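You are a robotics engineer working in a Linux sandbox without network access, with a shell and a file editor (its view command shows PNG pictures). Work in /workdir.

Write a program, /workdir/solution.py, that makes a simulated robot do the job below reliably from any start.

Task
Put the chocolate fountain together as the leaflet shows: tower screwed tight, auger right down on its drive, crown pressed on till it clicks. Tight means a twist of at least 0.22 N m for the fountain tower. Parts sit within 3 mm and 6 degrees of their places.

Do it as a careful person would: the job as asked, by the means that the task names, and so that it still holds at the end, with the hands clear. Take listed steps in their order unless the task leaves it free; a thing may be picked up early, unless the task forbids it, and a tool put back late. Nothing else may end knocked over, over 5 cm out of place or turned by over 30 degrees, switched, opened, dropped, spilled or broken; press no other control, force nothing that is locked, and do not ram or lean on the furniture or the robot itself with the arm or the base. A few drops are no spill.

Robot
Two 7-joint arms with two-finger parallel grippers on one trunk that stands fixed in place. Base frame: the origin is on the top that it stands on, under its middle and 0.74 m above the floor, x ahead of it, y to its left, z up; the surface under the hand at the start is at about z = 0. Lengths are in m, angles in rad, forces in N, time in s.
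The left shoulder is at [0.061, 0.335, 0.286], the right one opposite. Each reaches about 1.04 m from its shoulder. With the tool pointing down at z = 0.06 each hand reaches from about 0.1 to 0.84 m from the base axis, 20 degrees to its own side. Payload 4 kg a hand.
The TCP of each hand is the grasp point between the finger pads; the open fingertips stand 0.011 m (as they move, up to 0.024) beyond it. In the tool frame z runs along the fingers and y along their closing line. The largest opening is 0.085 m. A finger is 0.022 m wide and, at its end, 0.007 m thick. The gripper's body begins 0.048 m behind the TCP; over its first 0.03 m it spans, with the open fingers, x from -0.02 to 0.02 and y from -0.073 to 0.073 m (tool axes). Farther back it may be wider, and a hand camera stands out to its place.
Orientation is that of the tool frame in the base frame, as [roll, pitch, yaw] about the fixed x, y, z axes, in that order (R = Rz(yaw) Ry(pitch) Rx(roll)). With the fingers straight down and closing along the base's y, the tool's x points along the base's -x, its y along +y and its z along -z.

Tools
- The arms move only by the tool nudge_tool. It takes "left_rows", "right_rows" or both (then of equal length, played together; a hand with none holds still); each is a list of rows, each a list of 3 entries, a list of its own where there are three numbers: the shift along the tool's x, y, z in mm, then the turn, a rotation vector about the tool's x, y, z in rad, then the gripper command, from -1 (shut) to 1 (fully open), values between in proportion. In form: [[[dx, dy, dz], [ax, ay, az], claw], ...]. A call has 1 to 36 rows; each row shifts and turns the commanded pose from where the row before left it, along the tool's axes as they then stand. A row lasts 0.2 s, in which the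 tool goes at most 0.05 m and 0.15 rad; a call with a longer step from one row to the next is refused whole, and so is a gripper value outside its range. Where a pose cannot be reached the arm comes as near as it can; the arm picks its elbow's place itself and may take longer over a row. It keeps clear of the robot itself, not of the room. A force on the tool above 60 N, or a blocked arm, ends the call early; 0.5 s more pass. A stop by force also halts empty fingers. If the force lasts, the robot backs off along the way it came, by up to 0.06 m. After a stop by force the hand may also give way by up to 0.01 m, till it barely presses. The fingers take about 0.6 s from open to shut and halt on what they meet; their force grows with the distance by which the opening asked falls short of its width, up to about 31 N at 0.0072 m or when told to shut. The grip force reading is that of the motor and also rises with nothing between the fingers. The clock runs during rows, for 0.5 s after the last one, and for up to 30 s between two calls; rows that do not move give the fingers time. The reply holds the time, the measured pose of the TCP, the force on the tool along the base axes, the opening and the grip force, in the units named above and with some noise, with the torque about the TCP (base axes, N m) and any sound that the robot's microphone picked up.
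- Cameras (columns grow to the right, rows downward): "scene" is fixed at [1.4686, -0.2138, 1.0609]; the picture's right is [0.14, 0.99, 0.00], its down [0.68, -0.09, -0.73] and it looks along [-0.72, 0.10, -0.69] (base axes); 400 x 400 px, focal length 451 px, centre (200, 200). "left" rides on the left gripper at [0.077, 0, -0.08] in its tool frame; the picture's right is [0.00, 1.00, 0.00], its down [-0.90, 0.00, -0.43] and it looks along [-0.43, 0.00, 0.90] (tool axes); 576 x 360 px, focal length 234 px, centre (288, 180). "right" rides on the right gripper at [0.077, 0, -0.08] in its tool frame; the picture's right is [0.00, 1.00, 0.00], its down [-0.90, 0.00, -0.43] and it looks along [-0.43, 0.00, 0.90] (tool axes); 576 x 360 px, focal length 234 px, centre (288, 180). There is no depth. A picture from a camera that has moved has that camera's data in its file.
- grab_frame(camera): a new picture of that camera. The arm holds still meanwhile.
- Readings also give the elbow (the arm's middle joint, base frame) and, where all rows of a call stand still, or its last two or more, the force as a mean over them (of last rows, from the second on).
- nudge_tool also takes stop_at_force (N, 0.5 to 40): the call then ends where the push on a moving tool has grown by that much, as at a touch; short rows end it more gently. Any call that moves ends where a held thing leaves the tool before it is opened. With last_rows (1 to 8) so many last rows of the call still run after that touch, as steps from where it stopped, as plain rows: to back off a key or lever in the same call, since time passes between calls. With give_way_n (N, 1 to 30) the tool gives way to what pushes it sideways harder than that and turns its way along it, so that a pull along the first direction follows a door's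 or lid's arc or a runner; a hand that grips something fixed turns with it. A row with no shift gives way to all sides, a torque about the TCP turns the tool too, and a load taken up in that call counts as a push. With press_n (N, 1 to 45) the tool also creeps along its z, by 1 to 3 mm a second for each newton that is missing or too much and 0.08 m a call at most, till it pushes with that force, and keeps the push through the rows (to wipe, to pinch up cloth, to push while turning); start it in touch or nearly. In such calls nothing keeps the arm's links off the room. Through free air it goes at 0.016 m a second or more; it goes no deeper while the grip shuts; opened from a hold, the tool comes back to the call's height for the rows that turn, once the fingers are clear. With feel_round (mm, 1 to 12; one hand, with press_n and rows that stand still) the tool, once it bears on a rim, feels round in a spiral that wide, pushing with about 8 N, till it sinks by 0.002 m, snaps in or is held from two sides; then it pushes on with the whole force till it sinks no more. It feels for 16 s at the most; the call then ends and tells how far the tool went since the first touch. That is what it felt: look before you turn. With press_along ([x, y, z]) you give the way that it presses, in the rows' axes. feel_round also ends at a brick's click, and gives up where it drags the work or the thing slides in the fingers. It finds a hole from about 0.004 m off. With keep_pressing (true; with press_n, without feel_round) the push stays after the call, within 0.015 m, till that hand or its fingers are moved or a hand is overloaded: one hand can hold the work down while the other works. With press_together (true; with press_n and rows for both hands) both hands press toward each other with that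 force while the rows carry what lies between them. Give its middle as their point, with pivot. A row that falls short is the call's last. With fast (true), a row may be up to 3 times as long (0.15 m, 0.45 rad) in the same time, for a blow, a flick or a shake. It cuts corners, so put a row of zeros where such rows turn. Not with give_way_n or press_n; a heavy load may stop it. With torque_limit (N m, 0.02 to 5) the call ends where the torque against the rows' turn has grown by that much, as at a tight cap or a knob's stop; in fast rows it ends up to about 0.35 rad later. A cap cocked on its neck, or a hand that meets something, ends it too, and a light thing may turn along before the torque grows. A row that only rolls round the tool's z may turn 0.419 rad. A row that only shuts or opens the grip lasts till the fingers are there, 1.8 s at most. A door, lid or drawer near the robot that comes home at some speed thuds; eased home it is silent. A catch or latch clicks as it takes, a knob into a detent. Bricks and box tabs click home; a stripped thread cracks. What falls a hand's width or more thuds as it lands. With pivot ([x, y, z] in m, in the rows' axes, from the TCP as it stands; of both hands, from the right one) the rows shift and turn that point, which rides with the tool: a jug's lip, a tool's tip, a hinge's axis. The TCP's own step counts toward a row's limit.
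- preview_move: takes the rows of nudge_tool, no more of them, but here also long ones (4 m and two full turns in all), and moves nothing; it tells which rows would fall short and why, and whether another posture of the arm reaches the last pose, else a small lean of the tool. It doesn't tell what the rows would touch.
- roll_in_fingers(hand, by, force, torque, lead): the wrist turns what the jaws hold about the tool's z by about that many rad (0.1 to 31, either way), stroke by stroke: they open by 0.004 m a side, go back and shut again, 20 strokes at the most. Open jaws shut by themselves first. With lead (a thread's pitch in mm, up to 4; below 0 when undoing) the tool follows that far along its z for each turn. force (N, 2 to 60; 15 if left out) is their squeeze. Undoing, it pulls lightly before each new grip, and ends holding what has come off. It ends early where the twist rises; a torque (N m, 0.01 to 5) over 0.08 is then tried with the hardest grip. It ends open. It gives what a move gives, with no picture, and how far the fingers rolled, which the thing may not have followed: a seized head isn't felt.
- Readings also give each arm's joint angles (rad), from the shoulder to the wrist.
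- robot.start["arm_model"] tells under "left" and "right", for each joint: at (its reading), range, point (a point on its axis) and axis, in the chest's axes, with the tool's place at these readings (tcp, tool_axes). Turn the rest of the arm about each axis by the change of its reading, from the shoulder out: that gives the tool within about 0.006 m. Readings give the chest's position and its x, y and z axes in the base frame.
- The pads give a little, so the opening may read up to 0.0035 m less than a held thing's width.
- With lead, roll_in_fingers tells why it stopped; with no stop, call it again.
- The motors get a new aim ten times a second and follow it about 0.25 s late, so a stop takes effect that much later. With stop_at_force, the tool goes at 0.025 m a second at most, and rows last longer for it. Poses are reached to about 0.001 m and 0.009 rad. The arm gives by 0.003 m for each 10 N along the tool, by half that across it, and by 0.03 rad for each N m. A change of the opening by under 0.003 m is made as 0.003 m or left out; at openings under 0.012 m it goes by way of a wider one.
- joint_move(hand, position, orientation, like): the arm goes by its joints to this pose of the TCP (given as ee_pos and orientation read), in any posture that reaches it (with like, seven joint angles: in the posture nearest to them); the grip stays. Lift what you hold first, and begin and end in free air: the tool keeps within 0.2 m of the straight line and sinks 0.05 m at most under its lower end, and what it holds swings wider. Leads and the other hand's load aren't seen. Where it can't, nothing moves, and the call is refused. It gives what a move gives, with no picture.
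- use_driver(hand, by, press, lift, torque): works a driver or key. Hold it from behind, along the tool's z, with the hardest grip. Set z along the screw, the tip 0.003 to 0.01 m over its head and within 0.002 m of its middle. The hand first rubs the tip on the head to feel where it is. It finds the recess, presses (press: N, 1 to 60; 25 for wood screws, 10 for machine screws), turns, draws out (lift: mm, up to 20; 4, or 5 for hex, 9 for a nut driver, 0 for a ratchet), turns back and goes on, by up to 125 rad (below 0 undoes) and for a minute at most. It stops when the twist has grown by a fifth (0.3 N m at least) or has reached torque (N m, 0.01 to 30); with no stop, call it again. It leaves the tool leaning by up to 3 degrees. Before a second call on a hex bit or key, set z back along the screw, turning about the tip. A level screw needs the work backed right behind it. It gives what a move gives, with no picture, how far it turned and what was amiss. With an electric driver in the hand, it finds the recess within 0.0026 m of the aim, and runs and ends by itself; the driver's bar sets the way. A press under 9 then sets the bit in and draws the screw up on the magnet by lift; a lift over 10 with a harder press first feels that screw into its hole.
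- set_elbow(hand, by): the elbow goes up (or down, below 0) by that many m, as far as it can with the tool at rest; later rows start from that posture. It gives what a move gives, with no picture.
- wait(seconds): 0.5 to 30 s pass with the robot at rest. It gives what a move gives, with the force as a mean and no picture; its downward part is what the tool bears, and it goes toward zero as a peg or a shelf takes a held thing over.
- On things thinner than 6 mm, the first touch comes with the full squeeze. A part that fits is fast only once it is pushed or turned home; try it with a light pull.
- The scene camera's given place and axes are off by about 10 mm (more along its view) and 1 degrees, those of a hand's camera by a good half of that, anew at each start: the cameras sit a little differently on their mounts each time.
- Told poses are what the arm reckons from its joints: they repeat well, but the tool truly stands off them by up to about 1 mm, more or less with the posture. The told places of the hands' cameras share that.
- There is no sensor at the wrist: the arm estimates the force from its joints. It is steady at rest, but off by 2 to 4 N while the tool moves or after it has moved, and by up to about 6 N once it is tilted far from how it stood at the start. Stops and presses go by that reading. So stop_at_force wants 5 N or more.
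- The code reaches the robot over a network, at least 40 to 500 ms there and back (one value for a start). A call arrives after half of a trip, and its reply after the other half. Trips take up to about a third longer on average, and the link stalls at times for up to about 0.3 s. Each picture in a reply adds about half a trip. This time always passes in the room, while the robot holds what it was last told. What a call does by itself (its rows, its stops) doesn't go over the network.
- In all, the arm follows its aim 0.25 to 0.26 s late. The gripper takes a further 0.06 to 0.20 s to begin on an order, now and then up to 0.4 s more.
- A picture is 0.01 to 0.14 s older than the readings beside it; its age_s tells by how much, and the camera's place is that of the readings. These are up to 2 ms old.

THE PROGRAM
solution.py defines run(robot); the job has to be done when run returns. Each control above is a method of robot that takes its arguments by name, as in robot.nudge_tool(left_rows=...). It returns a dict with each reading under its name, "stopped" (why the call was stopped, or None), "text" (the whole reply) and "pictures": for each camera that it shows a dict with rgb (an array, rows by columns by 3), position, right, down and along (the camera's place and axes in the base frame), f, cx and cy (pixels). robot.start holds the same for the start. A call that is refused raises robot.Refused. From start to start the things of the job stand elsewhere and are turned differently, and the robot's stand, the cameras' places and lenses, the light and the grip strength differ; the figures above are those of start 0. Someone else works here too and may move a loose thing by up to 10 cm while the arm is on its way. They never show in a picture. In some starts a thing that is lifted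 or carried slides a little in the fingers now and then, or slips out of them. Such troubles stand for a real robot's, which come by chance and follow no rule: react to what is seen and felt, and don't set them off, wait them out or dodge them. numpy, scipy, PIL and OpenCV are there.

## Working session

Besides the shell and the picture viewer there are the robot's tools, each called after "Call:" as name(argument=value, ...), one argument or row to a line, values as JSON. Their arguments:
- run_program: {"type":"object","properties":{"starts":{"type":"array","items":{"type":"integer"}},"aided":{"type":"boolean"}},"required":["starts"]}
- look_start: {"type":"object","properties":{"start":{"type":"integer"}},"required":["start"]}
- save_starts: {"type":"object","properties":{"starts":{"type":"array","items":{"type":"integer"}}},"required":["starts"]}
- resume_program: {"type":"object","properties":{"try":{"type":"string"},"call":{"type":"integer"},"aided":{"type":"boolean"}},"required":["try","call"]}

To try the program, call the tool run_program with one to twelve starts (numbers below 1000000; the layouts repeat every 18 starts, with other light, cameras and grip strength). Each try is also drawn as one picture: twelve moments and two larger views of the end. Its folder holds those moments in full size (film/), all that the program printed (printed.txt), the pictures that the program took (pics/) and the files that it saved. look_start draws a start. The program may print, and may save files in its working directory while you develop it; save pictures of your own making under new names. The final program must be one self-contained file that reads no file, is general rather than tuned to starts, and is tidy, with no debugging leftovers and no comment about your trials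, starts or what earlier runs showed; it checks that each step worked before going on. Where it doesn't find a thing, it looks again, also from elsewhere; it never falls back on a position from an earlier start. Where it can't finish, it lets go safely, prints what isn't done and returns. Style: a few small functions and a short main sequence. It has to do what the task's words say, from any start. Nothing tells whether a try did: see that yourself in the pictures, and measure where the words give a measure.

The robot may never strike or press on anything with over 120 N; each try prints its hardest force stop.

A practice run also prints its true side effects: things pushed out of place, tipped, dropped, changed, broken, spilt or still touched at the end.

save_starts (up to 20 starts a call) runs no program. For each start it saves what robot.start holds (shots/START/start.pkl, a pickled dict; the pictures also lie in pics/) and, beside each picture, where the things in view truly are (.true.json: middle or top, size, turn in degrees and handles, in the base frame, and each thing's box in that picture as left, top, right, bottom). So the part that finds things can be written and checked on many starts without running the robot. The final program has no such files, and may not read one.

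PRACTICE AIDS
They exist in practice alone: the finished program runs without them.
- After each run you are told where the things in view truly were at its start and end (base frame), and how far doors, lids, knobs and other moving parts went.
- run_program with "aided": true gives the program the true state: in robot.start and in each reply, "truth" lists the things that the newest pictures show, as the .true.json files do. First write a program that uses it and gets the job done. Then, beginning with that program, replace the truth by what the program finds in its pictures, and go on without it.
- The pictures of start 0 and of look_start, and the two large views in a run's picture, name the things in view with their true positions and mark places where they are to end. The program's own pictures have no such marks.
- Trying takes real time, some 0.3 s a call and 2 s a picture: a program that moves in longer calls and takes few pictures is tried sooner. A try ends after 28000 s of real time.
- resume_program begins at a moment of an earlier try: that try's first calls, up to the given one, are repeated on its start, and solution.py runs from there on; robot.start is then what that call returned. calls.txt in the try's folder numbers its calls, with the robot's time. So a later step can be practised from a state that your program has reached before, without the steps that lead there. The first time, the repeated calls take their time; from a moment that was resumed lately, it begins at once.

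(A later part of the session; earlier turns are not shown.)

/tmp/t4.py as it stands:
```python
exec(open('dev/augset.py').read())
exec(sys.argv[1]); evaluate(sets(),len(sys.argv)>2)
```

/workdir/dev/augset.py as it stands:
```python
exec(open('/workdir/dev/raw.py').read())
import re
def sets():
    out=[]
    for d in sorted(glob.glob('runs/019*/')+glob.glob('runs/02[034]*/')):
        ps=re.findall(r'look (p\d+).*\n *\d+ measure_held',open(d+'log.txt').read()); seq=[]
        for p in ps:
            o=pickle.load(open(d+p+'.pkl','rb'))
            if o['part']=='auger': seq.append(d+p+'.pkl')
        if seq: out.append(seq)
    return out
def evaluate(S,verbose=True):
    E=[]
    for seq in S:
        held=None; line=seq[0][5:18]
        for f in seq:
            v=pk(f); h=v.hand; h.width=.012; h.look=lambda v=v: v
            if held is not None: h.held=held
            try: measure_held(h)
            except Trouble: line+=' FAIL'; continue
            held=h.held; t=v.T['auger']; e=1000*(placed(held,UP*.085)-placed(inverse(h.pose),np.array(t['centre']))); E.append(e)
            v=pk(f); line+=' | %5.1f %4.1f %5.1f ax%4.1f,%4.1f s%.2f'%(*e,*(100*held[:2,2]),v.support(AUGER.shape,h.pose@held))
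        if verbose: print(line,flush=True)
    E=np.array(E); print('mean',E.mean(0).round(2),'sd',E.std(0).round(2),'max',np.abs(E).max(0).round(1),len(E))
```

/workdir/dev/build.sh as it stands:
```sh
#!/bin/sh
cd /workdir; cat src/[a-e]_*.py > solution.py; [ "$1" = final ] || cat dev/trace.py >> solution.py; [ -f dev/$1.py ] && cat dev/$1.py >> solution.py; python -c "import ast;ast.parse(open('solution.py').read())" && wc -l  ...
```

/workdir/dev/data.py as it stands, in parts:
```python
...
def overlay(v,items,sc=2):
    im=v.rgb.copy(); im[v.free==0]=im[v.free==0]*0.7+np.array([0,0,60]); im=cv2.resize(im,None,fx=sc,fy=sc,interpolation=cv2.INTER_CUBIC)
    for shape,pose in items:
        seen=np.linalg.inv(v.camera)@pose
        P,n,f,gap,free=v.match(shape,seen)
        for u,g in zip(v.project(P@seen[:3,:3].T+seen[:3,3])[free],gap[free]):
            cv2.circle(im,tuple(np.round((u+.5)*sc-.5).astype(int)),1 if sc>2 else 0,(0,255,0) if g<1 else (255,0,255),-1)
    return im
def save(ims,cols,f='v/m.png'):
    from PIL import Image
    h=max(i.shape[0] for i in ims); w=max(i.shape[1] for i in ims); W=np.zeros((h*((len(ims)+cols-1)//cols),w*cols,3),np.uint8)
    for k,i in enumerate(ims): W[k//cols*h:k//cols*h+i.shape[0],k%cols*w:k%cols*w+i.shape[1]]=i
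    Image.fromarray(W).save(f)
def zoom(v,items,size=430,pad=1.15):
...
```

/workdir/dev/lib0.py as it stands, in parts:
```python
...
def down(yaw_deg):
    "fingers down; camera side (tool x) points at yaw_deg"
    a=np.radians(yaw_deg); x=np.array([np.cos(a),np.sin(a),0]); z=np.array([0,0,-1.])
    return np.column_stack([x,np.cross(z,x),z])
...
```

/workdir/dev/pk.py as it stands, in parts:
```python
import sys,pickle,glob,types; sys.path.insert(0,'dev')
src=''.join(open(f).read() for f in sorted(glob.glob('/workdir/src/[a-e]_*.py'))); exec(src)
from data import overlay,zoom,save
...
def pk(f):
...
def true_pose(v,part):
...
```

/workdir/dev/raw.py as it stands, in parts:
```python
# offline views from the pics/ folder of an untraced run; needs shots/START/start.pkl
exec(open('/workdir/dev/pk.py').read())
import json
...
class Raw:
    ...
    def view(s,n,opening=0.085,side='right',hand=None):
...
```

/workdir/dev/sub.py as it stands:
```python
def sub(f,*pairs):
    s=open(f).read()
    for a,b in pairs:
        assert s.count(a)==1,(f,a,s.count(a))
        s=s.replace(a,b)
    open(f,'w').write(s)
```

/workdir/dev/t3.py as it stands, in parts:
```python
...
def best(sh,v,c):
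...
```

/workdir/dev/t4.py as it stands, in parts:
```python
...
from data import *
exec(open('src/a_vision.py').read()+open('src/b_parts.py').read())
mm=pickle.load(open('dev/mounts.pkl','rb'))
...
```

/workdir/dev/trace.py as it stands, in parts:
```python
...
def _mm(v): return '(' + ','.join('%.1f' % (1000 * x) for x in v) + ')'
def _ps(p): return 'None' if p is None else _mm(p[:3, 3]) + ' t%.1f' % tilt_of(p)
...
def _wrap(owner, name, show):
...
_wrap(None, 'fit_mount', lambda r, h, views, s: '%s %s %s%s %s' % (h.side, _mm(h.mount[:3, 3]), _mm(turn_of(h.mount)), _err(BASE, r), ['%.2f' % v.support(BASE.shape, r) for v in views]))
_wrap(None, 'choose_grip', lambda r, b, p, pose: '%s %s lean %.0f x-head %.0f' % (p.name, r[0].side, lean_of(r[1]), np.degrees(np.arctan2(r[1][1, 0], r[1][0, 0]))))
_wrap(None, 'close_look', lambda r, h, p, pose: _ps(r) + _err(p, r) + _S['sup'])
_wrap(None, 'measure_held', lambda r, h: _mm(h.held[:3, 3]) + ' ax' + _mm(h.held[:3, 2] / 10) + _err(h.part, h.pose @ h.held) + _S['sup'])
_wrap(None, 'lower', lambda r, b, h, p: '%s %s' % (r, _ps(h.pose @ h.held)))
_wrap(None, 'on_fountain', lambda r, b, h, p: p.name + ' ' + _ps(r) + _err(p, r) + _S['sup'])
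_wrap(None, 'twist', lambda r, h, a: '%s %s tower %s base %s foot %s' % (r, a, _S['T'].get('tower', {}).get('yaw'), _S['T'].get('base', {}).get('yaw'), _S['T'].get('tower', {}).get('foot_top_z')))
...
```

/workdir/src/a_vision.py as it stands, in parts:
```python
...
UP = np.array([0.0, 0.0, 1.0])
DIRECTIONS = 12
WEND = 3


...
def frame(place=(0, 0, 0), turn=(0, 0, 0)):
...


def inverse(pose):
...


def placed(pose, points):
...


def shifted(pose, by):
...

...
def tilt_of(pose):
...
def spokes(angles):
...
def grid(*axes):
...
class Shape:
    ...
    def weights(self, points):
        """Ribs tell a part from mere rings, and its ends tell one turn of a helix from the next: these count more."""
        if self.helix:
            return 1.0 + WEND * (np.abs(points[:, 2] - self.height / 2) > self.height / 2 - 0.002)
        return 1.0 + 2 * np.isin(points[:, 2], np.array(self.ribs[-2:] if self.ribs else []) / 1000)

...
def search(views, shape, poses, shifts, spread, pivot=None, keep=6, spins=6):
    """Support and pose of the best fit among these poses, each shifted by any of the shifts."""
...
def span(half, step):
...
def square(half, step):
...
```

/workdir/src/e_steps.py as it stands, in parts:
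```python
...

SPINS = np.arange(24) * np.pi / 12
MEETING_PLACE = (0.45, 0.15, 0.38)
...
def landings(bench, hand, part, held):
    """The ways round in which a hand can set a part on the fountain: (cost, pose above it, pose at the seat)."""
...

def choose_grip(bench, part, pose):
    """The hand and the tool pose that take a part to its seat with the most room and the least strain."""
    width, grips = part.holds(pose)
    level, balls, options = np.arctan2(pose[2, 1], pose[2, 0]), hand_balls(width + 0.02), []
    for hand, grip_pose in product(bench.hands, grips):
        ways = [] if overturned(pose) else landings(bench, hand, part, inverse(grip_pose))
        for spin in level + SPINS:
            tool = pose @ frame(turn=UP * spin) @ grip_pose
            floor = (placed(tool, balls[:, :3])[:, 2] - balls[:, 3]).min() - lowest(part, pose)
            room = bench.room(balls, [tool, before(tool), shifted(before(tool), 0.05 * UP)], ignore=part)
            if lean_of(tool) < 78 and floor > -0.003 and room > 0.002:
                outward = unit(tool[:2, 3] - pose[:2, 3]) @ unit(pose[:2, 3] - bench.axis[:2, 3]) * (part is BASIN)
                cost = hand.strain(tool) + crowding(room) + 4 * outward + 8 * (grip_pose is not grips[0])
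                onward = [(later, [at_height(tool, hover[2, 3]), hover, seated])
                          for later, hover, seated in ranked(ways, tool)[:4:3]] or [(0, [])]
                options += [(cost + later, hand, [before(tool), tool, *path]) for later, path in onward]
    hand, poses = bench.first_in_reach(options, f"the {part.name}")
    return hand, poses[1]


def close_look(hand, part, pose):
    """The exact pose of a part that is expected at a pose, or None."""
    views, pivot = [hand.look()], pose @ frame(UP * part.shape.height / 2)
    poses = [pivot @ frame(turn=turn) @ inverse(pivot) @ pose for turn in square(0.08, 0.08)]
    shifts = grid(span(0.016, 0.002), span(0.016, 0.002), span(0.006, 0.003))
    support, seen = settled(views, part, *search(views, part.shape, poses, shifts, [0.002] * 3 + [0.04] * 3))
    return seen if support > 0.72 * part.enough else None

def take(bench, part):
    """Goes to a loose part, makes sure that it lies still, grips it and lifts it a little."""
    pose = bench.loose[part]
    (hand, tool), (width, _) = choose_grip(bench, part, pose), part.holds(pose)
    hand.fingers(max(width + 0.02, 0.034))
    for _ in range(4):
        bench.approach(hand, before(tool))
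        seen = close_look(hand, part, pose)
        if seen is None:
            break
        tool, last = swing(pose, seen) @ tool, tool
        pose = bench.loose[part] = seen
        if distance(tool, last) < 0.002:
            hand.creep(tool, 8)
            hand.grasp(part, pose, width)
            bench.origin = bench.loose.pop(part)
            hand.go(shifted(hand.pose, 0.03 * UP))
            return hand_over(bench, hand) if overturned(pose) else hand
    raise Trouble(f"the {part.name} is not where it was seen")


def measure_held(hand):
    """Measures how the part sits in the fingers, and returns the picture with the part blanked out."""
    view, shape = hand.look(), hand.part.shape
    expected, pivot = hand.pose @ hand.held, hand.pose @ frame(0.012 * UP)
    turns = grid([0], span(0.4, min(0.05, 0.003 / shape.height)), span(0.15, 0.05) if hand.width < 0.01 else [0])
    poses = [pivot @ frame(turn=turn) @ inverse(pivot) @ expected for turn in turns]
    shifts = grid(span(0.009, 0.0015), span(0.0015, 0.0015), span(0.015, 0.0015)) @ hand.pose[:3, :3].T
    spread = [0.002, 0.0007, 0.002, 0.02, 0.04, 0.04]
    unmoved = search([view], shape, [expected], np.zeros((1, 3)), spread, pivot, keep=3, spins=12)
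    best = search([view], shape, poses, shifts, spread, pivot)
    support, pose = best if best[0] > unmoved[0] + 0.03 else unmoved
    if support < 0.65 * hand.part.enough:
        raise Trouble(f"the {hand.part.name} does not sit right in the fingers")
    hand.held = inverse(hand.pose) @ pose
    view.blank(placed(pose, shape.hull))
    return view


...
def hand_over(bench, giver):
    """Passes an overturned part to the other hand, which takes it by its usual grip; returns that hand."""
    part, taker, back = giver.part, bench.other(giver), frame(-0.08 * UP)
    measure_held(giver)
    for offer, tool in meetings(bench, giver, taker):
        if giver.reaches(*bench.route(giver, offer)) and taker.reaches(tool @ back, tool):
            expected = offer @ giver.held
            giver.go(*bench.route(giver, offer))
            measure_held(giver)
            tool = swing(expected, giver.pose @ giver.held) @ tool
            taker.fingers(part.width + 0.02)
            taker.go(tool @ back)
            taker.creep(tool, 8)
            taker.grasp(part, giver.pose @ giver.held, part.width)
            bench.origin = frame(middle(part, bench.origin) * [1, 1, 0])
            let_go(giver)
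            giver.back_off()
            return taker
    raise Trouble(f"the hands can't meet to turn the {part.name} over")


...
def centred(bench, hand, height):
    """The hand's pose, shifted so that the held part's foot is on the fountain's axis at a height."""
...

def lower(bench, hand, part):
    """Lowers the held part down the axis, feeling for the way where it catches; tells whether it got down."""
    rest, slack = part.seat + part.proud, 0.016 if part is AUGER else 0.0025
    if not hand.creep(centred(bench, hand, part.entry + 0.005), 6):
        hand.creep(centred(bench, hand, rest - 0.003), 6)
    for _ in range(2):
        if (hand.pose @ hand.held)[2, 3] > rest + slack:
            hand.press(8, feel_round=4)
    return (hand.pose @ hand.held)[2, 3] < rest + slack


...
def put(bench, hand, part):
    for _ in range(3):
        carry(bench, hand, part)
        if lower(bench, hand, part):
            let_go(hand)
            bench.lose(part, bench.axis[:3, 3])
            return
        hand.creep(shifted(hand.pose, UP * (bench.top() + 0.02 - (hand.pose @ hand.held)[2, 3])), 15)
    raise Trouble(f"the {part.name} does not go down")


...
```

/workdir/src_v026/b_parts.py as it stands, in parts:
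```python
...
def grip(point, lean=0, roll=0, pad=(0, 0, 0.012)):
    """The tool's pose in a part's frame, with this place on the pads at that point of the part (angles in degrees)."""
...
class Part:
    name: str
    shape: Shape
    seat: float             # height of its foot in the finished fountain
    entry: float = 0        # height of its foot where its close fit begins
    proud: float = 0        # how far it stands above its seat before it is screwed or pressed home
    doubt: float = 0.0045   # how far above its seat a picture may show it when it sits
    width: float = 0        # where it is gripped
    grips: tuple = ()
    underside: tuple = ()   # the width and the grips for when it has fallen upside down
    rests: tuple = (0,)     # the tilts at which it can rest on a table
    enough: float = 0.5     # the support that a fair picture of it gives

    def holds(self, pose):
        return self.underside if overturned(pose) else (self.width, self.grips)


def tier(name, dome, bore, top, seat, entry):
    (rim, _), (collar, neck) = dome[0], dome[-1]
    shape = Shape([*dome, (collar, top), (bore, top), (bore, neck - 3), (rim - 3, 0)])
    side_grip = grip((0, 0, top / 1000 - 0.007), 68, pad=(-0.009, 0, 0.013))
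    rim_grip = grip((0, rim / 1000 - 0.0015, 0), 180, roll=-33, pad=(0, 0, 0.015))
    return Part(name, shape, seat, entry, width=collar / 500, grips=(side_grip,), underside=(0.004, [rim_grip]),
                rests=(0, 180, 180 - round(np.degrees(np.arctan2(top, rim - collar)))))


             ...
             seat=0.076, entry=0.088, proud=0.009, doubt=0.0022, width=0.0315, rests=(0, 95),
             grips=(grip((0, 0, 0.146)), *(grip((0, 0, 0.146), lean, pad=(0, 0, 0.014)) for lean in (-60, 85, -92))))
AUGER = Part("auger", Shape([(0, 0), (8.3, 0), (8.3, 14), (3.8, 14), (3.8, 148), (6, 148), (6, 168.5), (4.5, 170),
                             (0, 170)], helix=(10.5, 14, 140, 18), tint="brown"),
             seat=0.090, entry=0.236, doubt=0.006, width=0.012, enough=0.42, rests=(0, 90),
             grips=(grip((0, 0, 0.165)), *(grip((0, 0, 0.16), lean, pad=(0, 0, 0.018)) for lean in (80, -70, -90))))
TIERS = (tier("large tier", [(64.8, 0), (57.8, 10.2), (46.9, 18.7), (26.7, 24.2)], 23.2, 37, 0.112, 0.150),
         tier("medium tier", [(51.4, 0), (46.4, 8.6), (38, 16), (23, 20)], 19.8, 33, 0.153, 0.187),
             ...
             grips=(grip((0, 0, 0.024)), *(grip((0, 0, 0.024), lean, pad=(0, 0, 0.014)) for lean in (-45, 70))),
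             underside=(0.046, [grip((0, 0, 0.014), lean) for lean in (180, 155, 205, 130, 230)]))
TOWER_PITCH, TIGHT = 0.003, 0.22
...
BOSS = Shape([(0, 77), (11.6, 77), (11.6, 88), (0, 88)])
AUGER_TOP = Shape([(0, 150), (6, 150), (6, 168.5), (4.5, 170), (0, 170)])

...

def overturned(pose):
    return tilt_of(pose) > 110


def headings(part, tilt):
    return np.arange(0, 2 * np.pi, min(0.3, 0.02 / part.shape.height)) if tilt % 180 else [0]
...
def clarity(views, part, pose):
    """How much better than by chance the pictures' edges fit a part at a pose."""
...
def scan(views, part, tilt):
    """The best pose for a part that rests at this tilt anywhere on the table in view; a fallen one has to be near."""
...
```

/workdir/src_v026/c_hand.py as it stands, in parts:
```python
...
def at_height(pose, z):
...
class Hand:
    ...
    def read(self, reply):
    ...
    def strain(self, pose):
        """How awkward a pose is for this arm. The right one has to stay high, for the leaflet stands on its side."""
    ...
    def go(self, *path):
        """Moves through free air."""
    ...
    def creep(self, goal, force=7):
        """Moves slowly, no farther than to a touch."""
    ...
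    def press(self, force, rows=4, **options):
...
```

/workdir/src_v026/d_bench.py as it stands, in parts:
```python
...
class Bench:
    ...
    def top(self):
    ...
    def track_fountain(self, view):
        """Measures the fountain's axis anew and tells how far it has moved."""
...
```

View /tmp/m.png

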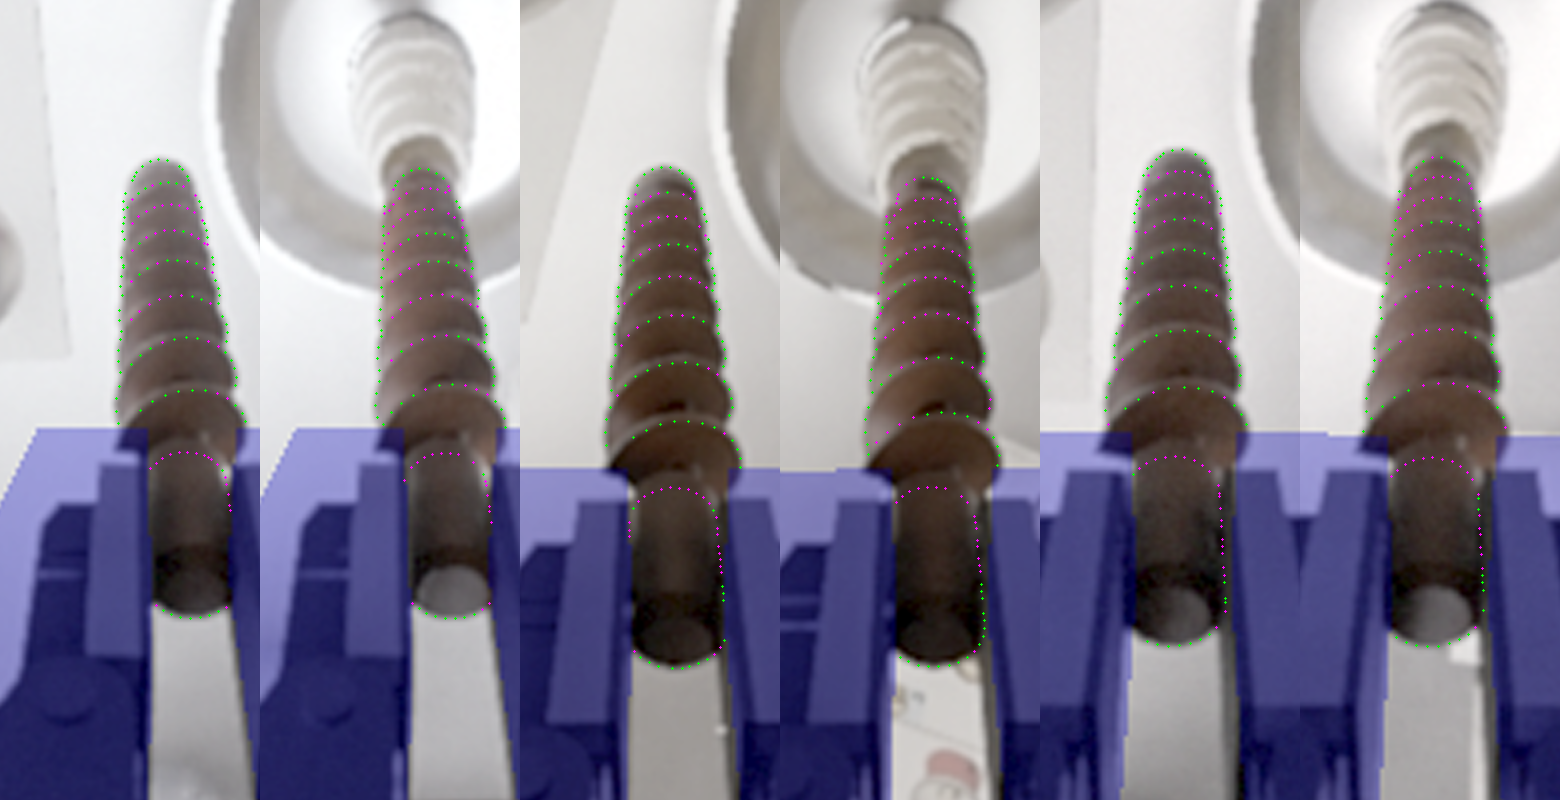

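```bash
cd /workdir; python - <<'E'
exec(open('dev/sub.py').read())
sub('src/b_parts.py',
('''(3.8, 148), (6, 148), (6, 168.5), (4.5, 170),''','''(3.8, 146), (6, 146), (6, 167), (4.2, 170),'''))
sub('src/e_steps.py',
('''    spread = [0.002, 0.0007, 0.002, 0.02, 0.04, 0.04]
''','''    spread = [0.002, 0.0007, SZ, 0.02, 0.04, 0.04]
'''),
('''    support, pose = best if best[0] > unmoved[0] + 0.03 else unmoved
''','''    kept = view.support(shape, expected), expected
    global INFO; INFO = kept[0], unmoved[0], best[0]
    support, pose = max([(kept[0] + KEEP, kept), (unmoved[0] + 0.03, unmoved), (best[0], best)], key=lambda way: way[0])[1]
'''),('SPINS = np','SZ, KEEP = 0.002, 0.2\nSPINS = np'))
sub('dev/augset.py',("""line+=' | %5.1f %4.1f %5.1f ax%4.1f,%4.1f s%.2f'%(*e,*(100*held[:2,2]),v.support(AUGER.shape,h.pose@held))""","""line+=' | %4.1f %4.1f %4.1f ax%4.1f %.2f %.2f %.2f'%(*e,100*held[0,2],*INFO)"""))
E
export OMP_NUM_THREADS=1; python /tmp/t4.py "SZ=0.0002" v > /tmp/o1 & python /tmp/t4.py "SZ=0.002" > /tmp/o2; wait; cat /tmp/o1 /tmp/o2
```

```text
019_start11/p | -4.1 -1.3  8.3 ax-3.5 0.10 0.49 0.50 | -3.9 -1.9  7.8 ax-3.5 0.38 0.46 0.48
019_start12/p |  1.5 -1.2  0.6 ax-1.4 0.29 0.61 0.65 |  1.5 -1.1 -0.6 ax-1.4 0.52 0.64 0.67
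019_start14/p |  0.3 -0.9  0.3 ax 0.0 0.41 0.52 0.52 |  0.7 -0.7  0.3 ax 0.0 0.33 0.49 0.49
019_start17/p | -2.3 -1.5  3.4 ax-0.8 0.17 0.49 0.61 | -3.3 -1.4  2.5 ax 0.9 0.34 0.56 0.56
019_start6/p1 |  2.2  0.6  0.3 ax-0.6 0.42 0.60 0.63 |  1.2  0.4 -0.6 ax-0.6 0.39 0.51 0.50
019_start9/p1 |  2.7  0.6 -3.2 ax97.4 0.17 0.49 0.67 |  2.3  0.5 -3.6 ax97.4 0.47 0.66 0.69 |  1.2  0.9 -3.4 ax97.4 0.57 0.63 0.61 |  0.5  1.1 -3.7 ax97.4 0.45 0.56 0.61
020_start108/ |  2.2 -1.3 -0.8 ax 1.3 0.31 0.66 0.66 |  2.7 -0.5 -0.7 ax 1.3 0.40 0.47 0.51
020_start109/ |  1.0  0.5 -0.1 ax-1.2 0.46 0.65 0.67 |  0.2  0.2 -0.2 ax-1.2 0.44 0.49 0.52
020_start110/ | -0.2 -0.7 -0.1 ax-0.2 0.44 0.63 0.62 | -0.2 -0.5  0.4 ax-0.2 0.51 0.63 0.65
020_start111/ FAIL |  0.9  0.1  0.5 ax-100.0 0.31 0.32 0.33
020_start112/ |  0.7 -0.8  0.5 ax-0.4 0.37 0.61 0.61 |  0.8 -0.9 -0.0 ax-0.4 0.45 0.53 0.53
020_start113/ |  1.1  0.8  0.6 ax 0.0 0.45 0.60 0.61 |  0.6 -0.0  0.1 ax 0.0 0.32 0.48 0.49 | -0.4  0.4  2.4 ax 0.3 0.17 0.65 0.64 | -0.5  0.4  2.7 ax 0.3 0.39 0.43 0.43
020_start115/ |  1.1  0.8 -0.6 ax-0.5 0.36 0.69 0.69 |  0.1  1.3  0.2 ax-0.5 0.53 0.65 0.63
020_start116/ |  0.6 -0.0  0.3 ax-1.3 0.40 0.62 0.61 |  1.0  0.0  0.6 ax-1.3 0.44 0.60 0.61
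020_start118/ |  1.1  0.4  0.2 ax-0.4 0.40 0.66 0.67 |  1.0  1.0 -0.0 ax-0.4 0.50 0.59 0.65
020_start121/ |  1.5 -0.3  0.4 ax-1.6 0.52 0.71 0.72 |  1.4 -0.2  0.4 ax-1.6 0.54 0.64 0.62
020_start123/ |  0.4  0.1  0.0 ax-1.5 0.45 0.68 0.69 | -0.3  0.3 -0.5 ax-1.5 0.56 0.64 0.65
020_start124/ |  0.8  0.2 -0.0 ax-0.6 0.35 0.62 0.60 |  0.9  0.3 -0.2 ax-0.6 0.46 0.61 0.62
023_start130/ |  0.9  0.7 -0.2 ax-0.5 0.46 0.65 0.67 |  1.4  0.5 -0.1 ax-0.5 0.51 0.56 0.57
023_start133/ |  1.5 -0.6  0.4 ax-0.0 0.55 0.62 0.64 |  1.1 -0.4  0.1 ax-0.0 0.45 0.55 0.54
024_start144/ |  0.6 -0.6 -0.1 ax-0.8 0.36 0.66 0.66 | -0.7 -1.0  0.3 ax 0.3 0.34 0.57 0.58
024_start145/ |  1.0 -0.3 -0.1 ax-0.4 0.37 0.58 0.59 |  0.4 -0.1  0.4 ax-0.4 0.42 0.52 0.55
024_start150/ | -0.8  0.5  0.1 ax 0.3 0.34 0.49 0.54 | -0.8  0.4  0.5 ax 0.3 0.40 0.56 0.52 | -1.8 -0.2  2.6 ax 0.1 0.24 0.45 0.46 | -2.7  0.1  3.7 ax 1.4 0.30 0.52 0.50
024_start152/ |  1.1 -0.1 -0.0 ax 0.3 0.26 0.51 0.52 |  0.5 -0.0 -0.0 ax 0.3 0.28 0.40 0.45
024_start155/ | -2.8 -1.6  8.4 ax-0.5 0.41 0.47 0.51 | -0.1 -0.8 -0.0 ax 2.9 0.22 0.34 0.48
024_start159/ | -0.2 -0.3  0.1 ax 0.2 0.51 0.59 0.58 |  0.2 -0.3 -0.1 ax 0.2 0.42 0.52 0.50
mean [ 0.31 -0.15  0.54] sd [1.48 0.74 2.26] max [4.1 1.9 8.4] 57
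mean [-0.36 -0.14  1.57] sd [1.54 0.74 1.99] max [3.9 1.9 8.4] 57
```

```bash
cd /workdir; cat > /tmp/t5.py <<'E'
exec(open('dev/augset.py').read())
ims=[]; SZ=0.0002
for f in ('019_start11','024_start155','020_start111'):
    held=None
    for g in [s for s in sets() if f in s[0]][0]:
        v=pk(g); h=v.hand; h.width=.012; h.look=lambda v=v: v
        try: measure_held(h)
        except Trouble: print('fail',INFO)
        v=pk(g); v.rgb=(255*(v.rgb/255.)**0.55).astype(np.uint8)
        ims.append(overlay(v,[(AUGER.shape,h.pose@h.held)],3)[3*95:3*360,3*245:3*330])
save(ims,6,'/tmp/m.png')
E
python /tmp/t5.py
```

```text
fail (np.float64(0.267833698493034), np.float64(0.35375913052773084), np.float64(0.4619608105995476))
fail (np.float64(0.23102463899102055), np.float64(0.35947520412016254), np.float64(0.3264802979303895))
```

View /tmp/m.png

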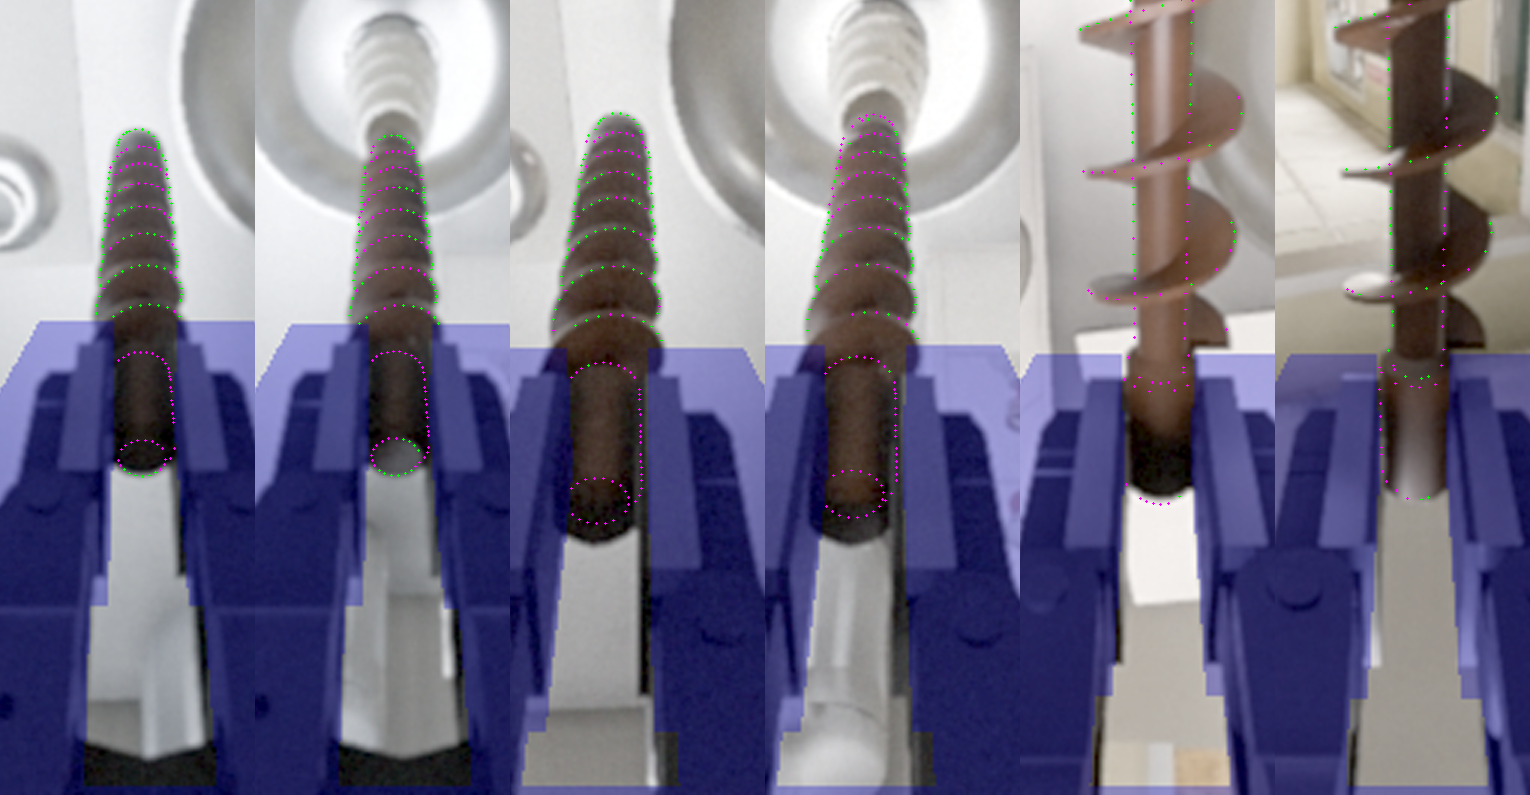

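```bash
cd /workdir; python - <<'E'
exec(open('dev/sub.py').read())
sub('src/a_vision.py',('\nWEND = 3',''),('1.0 + WEND *','1.0 + 3 *'))
sub('src/e_steps.py',
('SZ, KEEP = 0.002, 0.2\n',''),
('''def measure_held(hand):
    """Measures how the part sits in the fingers, and returns the picture with the part blanked out."""
''','''def measure_held(hand, margin=0):
    """Measures how the part sits in the fingers, and returns the picture with the part blanked out.

    The pose known so far stays unless the new one fits better by the margin.
    """
'''),
('0.0007, SZ, 0.02','0.0007, 0.0002 if shape.helix else 0.002, 0.02'),
('''    kept = view.support(shape, expected), expected
    global INFO; INFO = kept[0], unmoved[0], best[0]
    support, pose = max([(kept[0] + KEEP, kept), (unmoved[0] + 0.03, unmoved), (best[0], best)], key=lambda way: way[0])[1]
''','''    support, pose = best if best[0] > unmoved[0] + 0.03 else unmoved
'''),
('''    hand.held = inverse(hand.pose) @ pose
    view.blank''','''    if support > view.support(shape, expected) + margin:
        hand.held = inverse(hand.pose) @ pose
    view.blank'''),
('''            measure_held(hand)
            hand.go(aimed''','''            measure_held(hand, margin=0.25 * (part is AUGER))       # its foot blends with the bore behind it
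            hand.go(aimed'''),
('''def choose_grip(bench, part, pose):
    """The hand and the tool pose that take a part to its seat with the most room and the least strain."""
    width, grips = part.holds(pose)
''','''def best_grip(bench, part, pose, width, grips):
    """The hand and the tool pose that take a part, and bring it to its seat, with the most room and least strain."""
'''),
('''[] if overturned(pose) else landings(bench, hand, part, inverse(grip_pose))''','''landings(bench, hand, part, inverse(grip_pose)) if grips is part.grips else []'''),
('''    return hand, poses[1]

''','''    return hand, poses[1]


def choose_grip(bench, part, pose):
    """The hand, the tool pose and the width for a grip, and whether it is a spare grip."""
    with suppress(Trouble):
        return *best_grip(bench, part, pose, part.width, part.grips), part.width, False
    return *best_grip(bench, part, pose, *part.spare), part.spare[0], True

'''),
('''    (hand, tool), (width, _) = choose_grip(bench, part, pose), part.holds(pose)
''','''    hand, tool, width, spare = choose_grip(bench, part, pose)
'''),
('if overturned(pose) else hand','if spare else hand'),
('Passes an overturned part to','Passes a fallen part to'),
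('''can't meet to turn the {part.name} over''','''can't meet to pass the {part.name} on'''),
('''def lower(bench, hand, part):
    """Lowers the held part down the axis, feeling for the way where it catches; tells whether it got down."""
    rest, slack = part.seat + part.proud, 0.016 if part is AUGER else 0.0025
    if not hand.creep(centred(bench, hand, part.entry + 0.005), 6):
        hand.creep(centred(bench, hand, rest - 0.003), 6)
    for _ in range(2):
        if (hand.pose @ hand.held)[2, 3] > rest + slack:
            hand.press(8, feel_round=4)
    return (hand.pose @ hand.held)[2, 3] < rest + slack
''','''def foot_height(hand):
    return (hand.pose @ hand.held)[2, 3]


def lower(bench, hand, part):
    """Lowers the held part down the axis, feeling for the way where it catches; tells whether it got down."""
    rest = part.seat + part.proud
    if not hand.creep(centred(bench, hand, part.entry + 0.005), 6):
        hand.creep(centred(bench, hand, rest - 0.003), 6)
    for _ in range(2):
        if foot_height(hand) > rest + 0.0025:
            hand.press(8, feel_round=4)
    return foot_height(hand) < rest + 0.0025


def thread_in(bench, hand, part):
    """Lowers the auger into the tower. Dragged over the rim it would tilt, so it is lifted between tries there."""
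    for aside in [0 * UP, *(0.003 * spokes(np.pi / 3 * np.array([0, 2, 4, 1, 3, 5])))]:
        hand.go(shifted(centred(bench, hand, part.entry + 0.015), aside))
        hand.creep(shifted(centred(bench, hand, part.seat - 0.01), aside), 6)
        if foot_height(hand) < part.entry - 0.04:
            if foot_height(hand) > part.seat + 0.008:
                hand.press(8, feel_round=4)
            return foot_height(hand) < part.seat + 0.04
    return False
'''),
('        if lower(bench, hand, part):','        if (thread_in if part is AUGER else lower)(bench, hand, part):'),
('(bench.top() + 0.02 - (hand.pose @ hand.held)[2, 3])','(bench.top() + 0.02 - foot_height(hand))'))
sub('src/b_parts.py',
('''    underside: tuple = ()   # the width and the grips for when it has fallen upside down
''','''    spare: tuple = (0, ())  # the width and the grips for a fallen part, which the other hand then takes over
'''),
('''
    def holds(self, pose):
        return self.underside if overturned(pose) else (self.width, self.grips)
''',''),
('underside=(0.004, [rim_grip])','spare=(0.004, [rim_grip])'),
('underside=(0.046,','spare=(0.046,'),
('''def overturned(pose):
    return tilt_of(pose) > 110


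''',''),
('''for lean in (-60, 85, -92))))
''','''for lean in (-60, 85, -92))),
             spare=(0.0454, [grip((0, 0, 0.077), lean) for lean in (90, -90, 60, -60, 120, -120)]))
'''),
('''for lean in (80, -70, -90))))
''','''for lean in (80, -70, -90))),
             spare=(0.02, [grip((0, 0, z), lean, pad=(0, 0, 0.016)) for z in (0.075, 0.035, 0.11) for lean in (90, -90)]))
'''),
('(6, 168.5), (4.5, 170), (0, 170)])','(6, 167), (4.2, 170), (0, 170)])'))
sub('dev/augset.py',("""ax%4.1f %.2f %.2f %.2f'%(*e,100*held[0,2],*INFO)""","""ax%4.1f'%(*e,100*held[0,2])"""),("try: measure_held(h)","try: measure_held(h,0.25*(np.linalg.norm((h.pose@h.held)[:2,3]-v.T['base']['centre'][:2])<0.02))"))
sub('dev/trace.py',("lambda r, h: _mm(h.held[:3, 3])","lambda r, h, *a: _mm(h.held[:3, 3])"),("_wrap(None, 'on_fountain'","_wrap(None, 'thread_in', lambda r, b, h, p: '%s %s' % (r, _ps(h.pose @ h.held)))\n_wrap(None, 'on_fountain'"),("'%s %s lean %.0f x-head %.0f' % (p.name,","'%s %s %s lean %.0f x-head %.0f' % (p.name, r[2:],"))
E
awk 'length>120{print FILENAME": "$0}' src/*.py
cat > /tmp/t6.py <<'E'
# close looks, scans and seated checks of the auger, old against new source
import sys,glob,re
exec(open('dev/pk.py').read().replace('/workdir/src/','/workdir/%s/'%sys.argv[1]))
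C,F,S=[],[],[]
for d in sorted(glob.glob('runs/019*/')+glob.glob('runs/02[034]*/')):
    log=open(d+'log.txt').read()
    for p in re.findall(r'look (p\d+).*\n.*track_fountain.*\n.* on_fountain auger',log):
        v=pk(d+p+'.pkl'); t=v.T['auger']; seat=frame([*t['centre'][:2],.09])
        s,pose=search([v],AUGER_TOP,[seat],grid(span(0.0015, 0.0015), span(0.0015, 0.0015), np.arange(-0.002, 0.05, 0.002)),[0.0003,0.0003,0.003,1e-4,1e-4,1e-4]); F.append((1000*(pose[2,3]+.085-t['centre'][2]),s))
    m=re.search(r'choose_grip auger(?:.*\n)+?.* look (p\d+).*\n.* close_look',log)
    if m:
        v=pk(d+m.group(1)+'.pkl'); tp=true_pose(v,AUGER)
        if v.T['auger']['tilt']<3:
            seen=close_look(v.hand,AUGER,shifted(tp,[.001,-.001,0]))
            C.append((*(1000*(placed(seen,UP*.165)-placed(tp,UP*.165))),v.support(AUGER.shape,seen)) if seen is not None else (99,99,99,0))
    for p,q in re.findall(r'look (p\d+).*\n.*\n.*look (p\d+).*\n(?:.* scan .*\n)*?.* scan auger .* t0.0 ERR\(-?\d\.\d,-?\d\.\d',log)[:1]:
        vs=[pk(d+q+'.pkl'),pk(d+p+'.pkl')]; S.append(clarity(vs,AUGER,scan(vs,AUGER,0)))
C,F=np.array(C),np.array(F)
print(sys.argv[1],'close',C.mean(0).round(2),C.std(0).round(2),np.abs(C).max(0).round(1),C[:,3].min().round(2),len(C))
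print(' seated',np.sort(F[:,0]).round(1),F[:,1].min().round(2)); print(' scan',np.sort(S).round(2))
E
export OMP_NUM_THREADS=1; python /tmp/t6.py src > /tmp/o1 & python /tmp/t6.py src_v026 > /tmp/o2; wait; cat /tmp/o1 /tmp/o2
```

```text
src/b_parts.py:              spare=(0.02, [grip((0, 0, z), lean, pad=(0, 0, 0.016)) for z in (0.075, 0.035, 0.11) for lean in (90, -90)]))
src close [-0.73 -0.39 -1.23  0.67] [1.27 1.43 2.89 0.04] [4.3 4.1 8.  0.7] 0.53 26
 seated [-3.4 -2.4 -0.5 -0.1  0.1  0.3  0.7  1.5  1.6  1.7  1.7  2.   2.3  2.3
  2.6  3.1  3.2  3.6  4.2  4.5  4.8  4.9  5.4  5.8  6.5  7. ] 0.43
 scan [0.18 0.22 0.24 0.24 0.28 0.28 0.28 0.3  0.3  0.31 0.31 0.31 0.31 0.32
 0.32 0.32 0.32 0.32 0.32 0.33 0.33 0.33 0.34 0.34 0.35 0.36]
src_v026 close [-0.47  0.19 -1.23  0.6 ] [1.4  1.34 2.89 0.04] [4.  2.9 8.  0.7] 0.49 26
 seated [-4.1 -3.4 -3.4 -3.  -2.9 -2.8 -2.7 -1.9 -1.6 -1.5 -0.8 -0.5 -0.4 -0.3
 -0.1  0.3  0.3  0.3  0.6  0.8  0.9  2.5  2.7  3.9  4.5  5. ] 0.49
 scan [0.18 0.22 0.25 0.26 0.27 0.29 0.29 0.3  0.3  0.31 0.31 0.31 0.31 0.32
 0.32 0.32 0.33 0.33 0.33 0.34 0.34 0.35 0.36 0.36 0.36 0.36]
```

```bash
cd /workdir; python - <<'E'
exec(open('dev/sub.py').read())
sub('src/b_parts.py',('(6, 167), (4.2, 170), (0, 170)])','(6, 168.5), (4.5, 170), (0, 170)])'),
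('''             spare=(0.02, [grip((0, 0, z), lean, pad=(0, 0, 0.016)) for z in (0.075, 0.035, 0.11) for lean in (90, -90)]))
''','''             spare=(0.02, [grip((0, 0, z), lean, pad=(0, 0, 0.016)) for z, lean in grid([0.075, 0.035], [90, -90])]))
'''))
E
for r in runs/019* runs/02[034]*; do grep -A12 "choose_grip auger" $r/log.txt | grep close_look | head -1 | sed -e "s|^|$r |" -e 's/ \[[0-9.]*s\]//' | cut -c6-120; done; grep -B3 -A22 "choose_grip auger" runs/019_start11/log.txt | sed -e 's/q1=.*el0...//' | cut -c1-170 | tail -16
```

```text
019_start11  347 close_look (113.1,177.4,-0.0) t0.0 ERR(-3.9,-1.6,-8.0) tt0 0.52 0.51 0.43
019_start12  325 close_look (116.3,119.1,8.0) t0.0 ERR(-0.7,2.1,-0.0) tt0 0.61 0.58 0.63
019_start14  324 close_look (45.0,117.4,8.0) t0.0 ERR(-1.0,0.4,-0.0) tt0 0.61 0.59 0.62
019_start17  366 close_look (111.2,107.2,-0.0) t0.0 ERR(-2.8,-2.8,-8.0) tt0 0.56 0.55 0.48
019_start6  300 close_look (117.3,117.1,8.0) t0.0 ERR(0.3,0.1,-0.0) tt0 0.67 0.59 0.63
019_start9  332 close_look (114.8,117.1,8.0) t0.0 ERR(-2.2,0.1,-0.0) tt0 0.61 0.58 0.59
020_start108  368 close_look (110.5,94.8,8.0) t0.0 ERR(0.5,1.8,-0.0) tt0 0.60 0.59 0.60
020_start109  359 close_look (117.0,117.4,8.0) t0.0 ERR(-0.0,0.4,-0.0) tt0 0.66 0.59 0.62
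020_start110  366 close_look (81.5,82.1,8.0) t0.0 ERR(0.5,1.1,-0.0) tt0 0.58 0.55 0.59
020_start111  317 close_look (106.9,92.6,0.0) t0.0 ERR(-2.1,-4.4,-8.0) tt0 0.53 0.53 0.46
020_start112  722 close_look (113.6,108.1,8.0) t0.0 ERR(0.6,0.1,-0.0) tt0 0.64 0.61 0.62
020_start113  278 close_look (116.3,116.8,8.0) t0.0 ERR(-0.7,-0.2,-0.0) tt0 0.67 0.59 0.63
020_start115  288 close_look (117.9,117.5,8.0) t0.0 ERR(0.9,0.5,-0.0) tt0 0.63 0.60 0.61
020_start116  328 close_look (117.4,117.6,8.0) t0.0 ERR(0.4,0.6,-0.0) tt0 0.65 0.64 0.65
020_start118  608 close_look (118.1,187.6,8.0) t0.0 ERR(1.1,0.6,-0.0) tt0 0.65 0.62 0.63
020_start121  330 close_look (82.3,83.5,8.0) t0.0 ERR(1.3,2.5,-0.0) tt0 0.63 0.59 0.62
020_start123  321 close_look (117.1,117.6,8.0) t0.0 ERR(0.1,0.6,-0.0) tt0 0.67 0.59 0.68
020_start124  302 close_look (123.0,114.8,8.0) t0.0 ERR(0.0,-0.2,-0.0) tt0 0.68 0.62 0.61
023_start130  464 close_look (114.3,109.2,8.0) t0.0 ERR(1.3,1.2,-0.0) tt0 0.68 0.63 0.68
023_start133  449 close_look (116.7,117.7,8.0) t0.0 ERR(-0.3,0.7,-0.0) tt0 0.65 0.64 0.62
024_start144  327 close_look (109.0,92.6,8.0) t0.0 ERR(-1.0,-0.4,-0.0) tt0 0.64 0.66 0.60
024_start145  335 close_look (116.4,117.0,8.0) t0.0 ERR(-0.6,0.0,-0.0) tt0 0.61 0.57 0.61
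024_start150  305 close_look (115.7,115.8,8.0) t0.0 ERR(-1.3,-1.2,-0.0) tt0 0.54 0.51 0.50
024_start152  358 close_look (115.6,116.2,8.0) t0.0 ERR(-1.4,-0.8,-0.0) tt0 0.63 0.62 0.57
024_start155  506 close_look (113.2,177.3,0.0) t0.0 ERR(-3.8,-1.7,-8.0) tt0 0.57 0.56 0.50
024_start159  327 close_look (116.8,116.5,8.0) t0.0 ERR(-0.2,-0.5,-0.0) tt0 0.63 0.63 0.60
 350 close_look (113.2,177.0,-0.0) t0.0 ERR(-3.8,-2.0,-8.0) tt0 0.52 0.52 0.44 [1.2s]
 355   #156 r 11 (113.1,177.9,176.5) op33.6 g0  F[0.1, 0.6, 1.1] Tz0.14 {'stop_at_force': 8}   
 357   #157 r 1 (113.4,178.2,177.0) op12.0       
 358   #158 r 2 (113.1,178.0,206.7) op12.0      rel[3, 2, 84] t0 z38  
 362   #160 r 15 (365.4,41.9,316.7) op12.0      rel[3, 1, 84] t1 z148  
 362 look p161 [0.3s]
 362 measure_held (-0.2,-0.4,175.9) ax(-1.5,-0.4,-100.0) ERR(-4.0,-1.9,-7.2) tt0 0.52 0.44 0.48 [2.2s]
 362 track_fountain moved 0.9 (458.8,-19.9) ERR(-1.2,2.1,-0.5) tt0 0.44 0.48 0.59 [0.0s]
 368   #162 r 9 (461.5,-19.1,432.2) op12.0      rel[3, 1, 84] t1 z263  
 368 look p163 [0.3s]
 368 measure_held (0.4,-0.5,175.2) ax(-1.4,-0.3,-100.0) ERR(-3.8,-0.8,-5.9) tt1 0.48 0.59 0.39 [2.0s]
 372   #164 r 1 (461.3,-18.7,425.8) op12.0      rel[2, 0, 84] t1 z257  
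 373   #165 r 2 (460.7,-19.3,416.5) op12.0 g40  F[2.0, 0.8, 1.7] Tz0.18 {'stop_at_force': 6}  rel[2, 1, 83] t1 z247  
 379   #166 r 31 (461.1,-18.8,318.1) op12.0 g40  F[-0.4, -0.2, 1.8] Tz0.16 {'stop_at_force': 6}  rel[0, 1, 84] t3 z149 STOP stopped in row 22 (right hand): the force on t
 404   #167 r 4 (460.9,-19.7,260.7) op12.0 g41  F[-4.9, -1.2, 7.7] Tz-0.01 {'press_n': 8, 'feel_round': 4}  rel[1, 2, 84] t2 z91  
 404 lower True (458.9,-19.4,85.6) t0.3 [0.1s]
```

```bash
cd /workdir; grep -h "scan auger.* t0.0 ERR(-\?[0-9]\.[0-9],-\?[0-9]\.[0-9]," runs/019*/log.txt runs/02[034]*/log.txt | sed -e 's/.*auger \([0-9.]*\) .*ERR/\1/' -e 's/ tt.*//' | tr '\n' ' '; cat > /tmp/t7.py <<'E'
exec(open('dev/augset.py').read())
ims=[]
for d in ('019_start11','019_start17','020_start111','024_start155','020_start109','024_start150'):
    log=open('runs/%s/log.txt'%d).read(); p=re.search(r'choose_grip auger(?:.*\n)+?.* look (p\d+).*\n.* close_look',log).group(1)
    v=pk('runs/%s/%s.pkl'%(d,p)); tp=true_pose(v,AUGER); out=[]
    for z in (-0.008,0,0.008,0.016):
        s,pose=search([v],AUGER.shape,[at_height(tp,z)],square(.01,.001),[0.002, 0.002, 1e-5, 1e-4, 1e-4, 0.04],keep=18,spins=18); out.append('%.2f %s'%(s,mm((pose-tp)[:2,3])))
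        if z==0.008: keep=pose
    print(d,out); v.rgb=(255*(v.rgb/255.)**0.6).astype(np.uint8); ims.append(zoom(v,[(AUGER.shape,keep)],500))
save(ims,3,'/tmp/m.png')
E
python /tmp/t7.py
```

```text
0.44(1.5,-0.3,-0.0) 0.49(0.5,-0.2,-0.0) 0.45(1.4,-1.0,-0.0) 0.42(2.1,-0.1,0.0) 0.44(1.6,0.2,-0.0) 0.48(1.5,-1.4,-0.0) 0.50(-0.4,1.2,-0.0) 0.49(2.3,-0.1,-0.0) 0.40(1.2,-0.8,-0.0) 0.42(1.3,-0.9,-0.0) 0.49(-0.2,2.0,-0.0) 0.48(1.0,-1.1,-0.0) 0.47(2.5,-0.8,-0.0) 0.46(2.5,-0.5,-0.0) 0.36(0.0,-0.2,-0.0) 0.54(1.6,-0.5,-0.0) 0.39(0.3,0.9,0.0) 0.45(1.1,-0.3,-0.0) 0.35(2.1,-0.1,-0.0) 0.50(1.6,-0.4,-0.0) 0.43(0.5,-1.5,-0.0) 0.44(0.5,-0.6,-0.0) 0.39(1.9,-2.7,-0.0) 0.38(1.9,-2.2,-0.0) 0.38(1.9,-2.2,-0.0) 0.41(4.3,-0.6,-0.0) 0.41(4.3,-0.6,-0.0) 0.34(0.9,0.4,-8.0) 0.34(0.9,0.4,-8.0) 0.40(0.4,-2.2,-0.0) 0.40(0.4,-2.2,-0.0) 0.41(0.1,1.0,-0.0) 0.41(0.1,1.0,-0.0) 0.56(2.0,-0.4,-0.0) 0.45(1.1,0.0,-0.0) 0.49(1.3,-1.9,-0.0) 0.31(1.7,-1.5,-0.0) 0.31(1.5,-1.3,-0.0) 0.36(-0.3,-0.4,-0.0) 0.30(-0.0,-0.5,-0.0) 0.35(2.0,0.5,-0.0) 0.34(0.1,-0.9,-0.0) 0.34(0.2,-1.2,-0.0) 0.37(-0.4,0.4,0.0) 0.23(0.9,0.4,-0.0) 0.28(1.7,1.0,-0.0) 0.33(0.3,0.4,-0.0) 0.26(0.9,-1.2,-0.0) 0.31(0.9,-1.1,-0.0) 019_start11 ['0.48 (-7.0,-4.9)', '0.53 (-4.3,-1.9)', '0.48 (-1.8,1.3)', '0.40 (2.0,3.7)']
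019_start17 ['0.59 (-5.5,-6.6)', '0.66 (-3.3,-3.4)', '0.61 (-0.7,-0.1)', '0.41 (2.1,3.2)']
020_start111 ['0.61 (-4.4,-8.0)', '0.61 (-2.1,-4.2)', '0.55 (0.2,-0.7)', '0.44 (3.0,3.2)']
024_start155 ['0.48 (-7.3,-5.1)', '0.58 (-4.3,-2.2)', '0.62 (-1.1,0.6)', '0.44 (2.9,3.2)']
020_start109 ['0.59 (-3.5,-7.3)', '0.64 (-2.0,-4.0)', '0.69 (-0.4,-0.2)', '0.58 (1.1,3.2)']
024_start150 ['0.62 (-5.1,-7.7)', '0.61 (-3.0,-4.2)', '0.53 (-1.1,-0.5)', '0.41 (1.6,2.8)']
```

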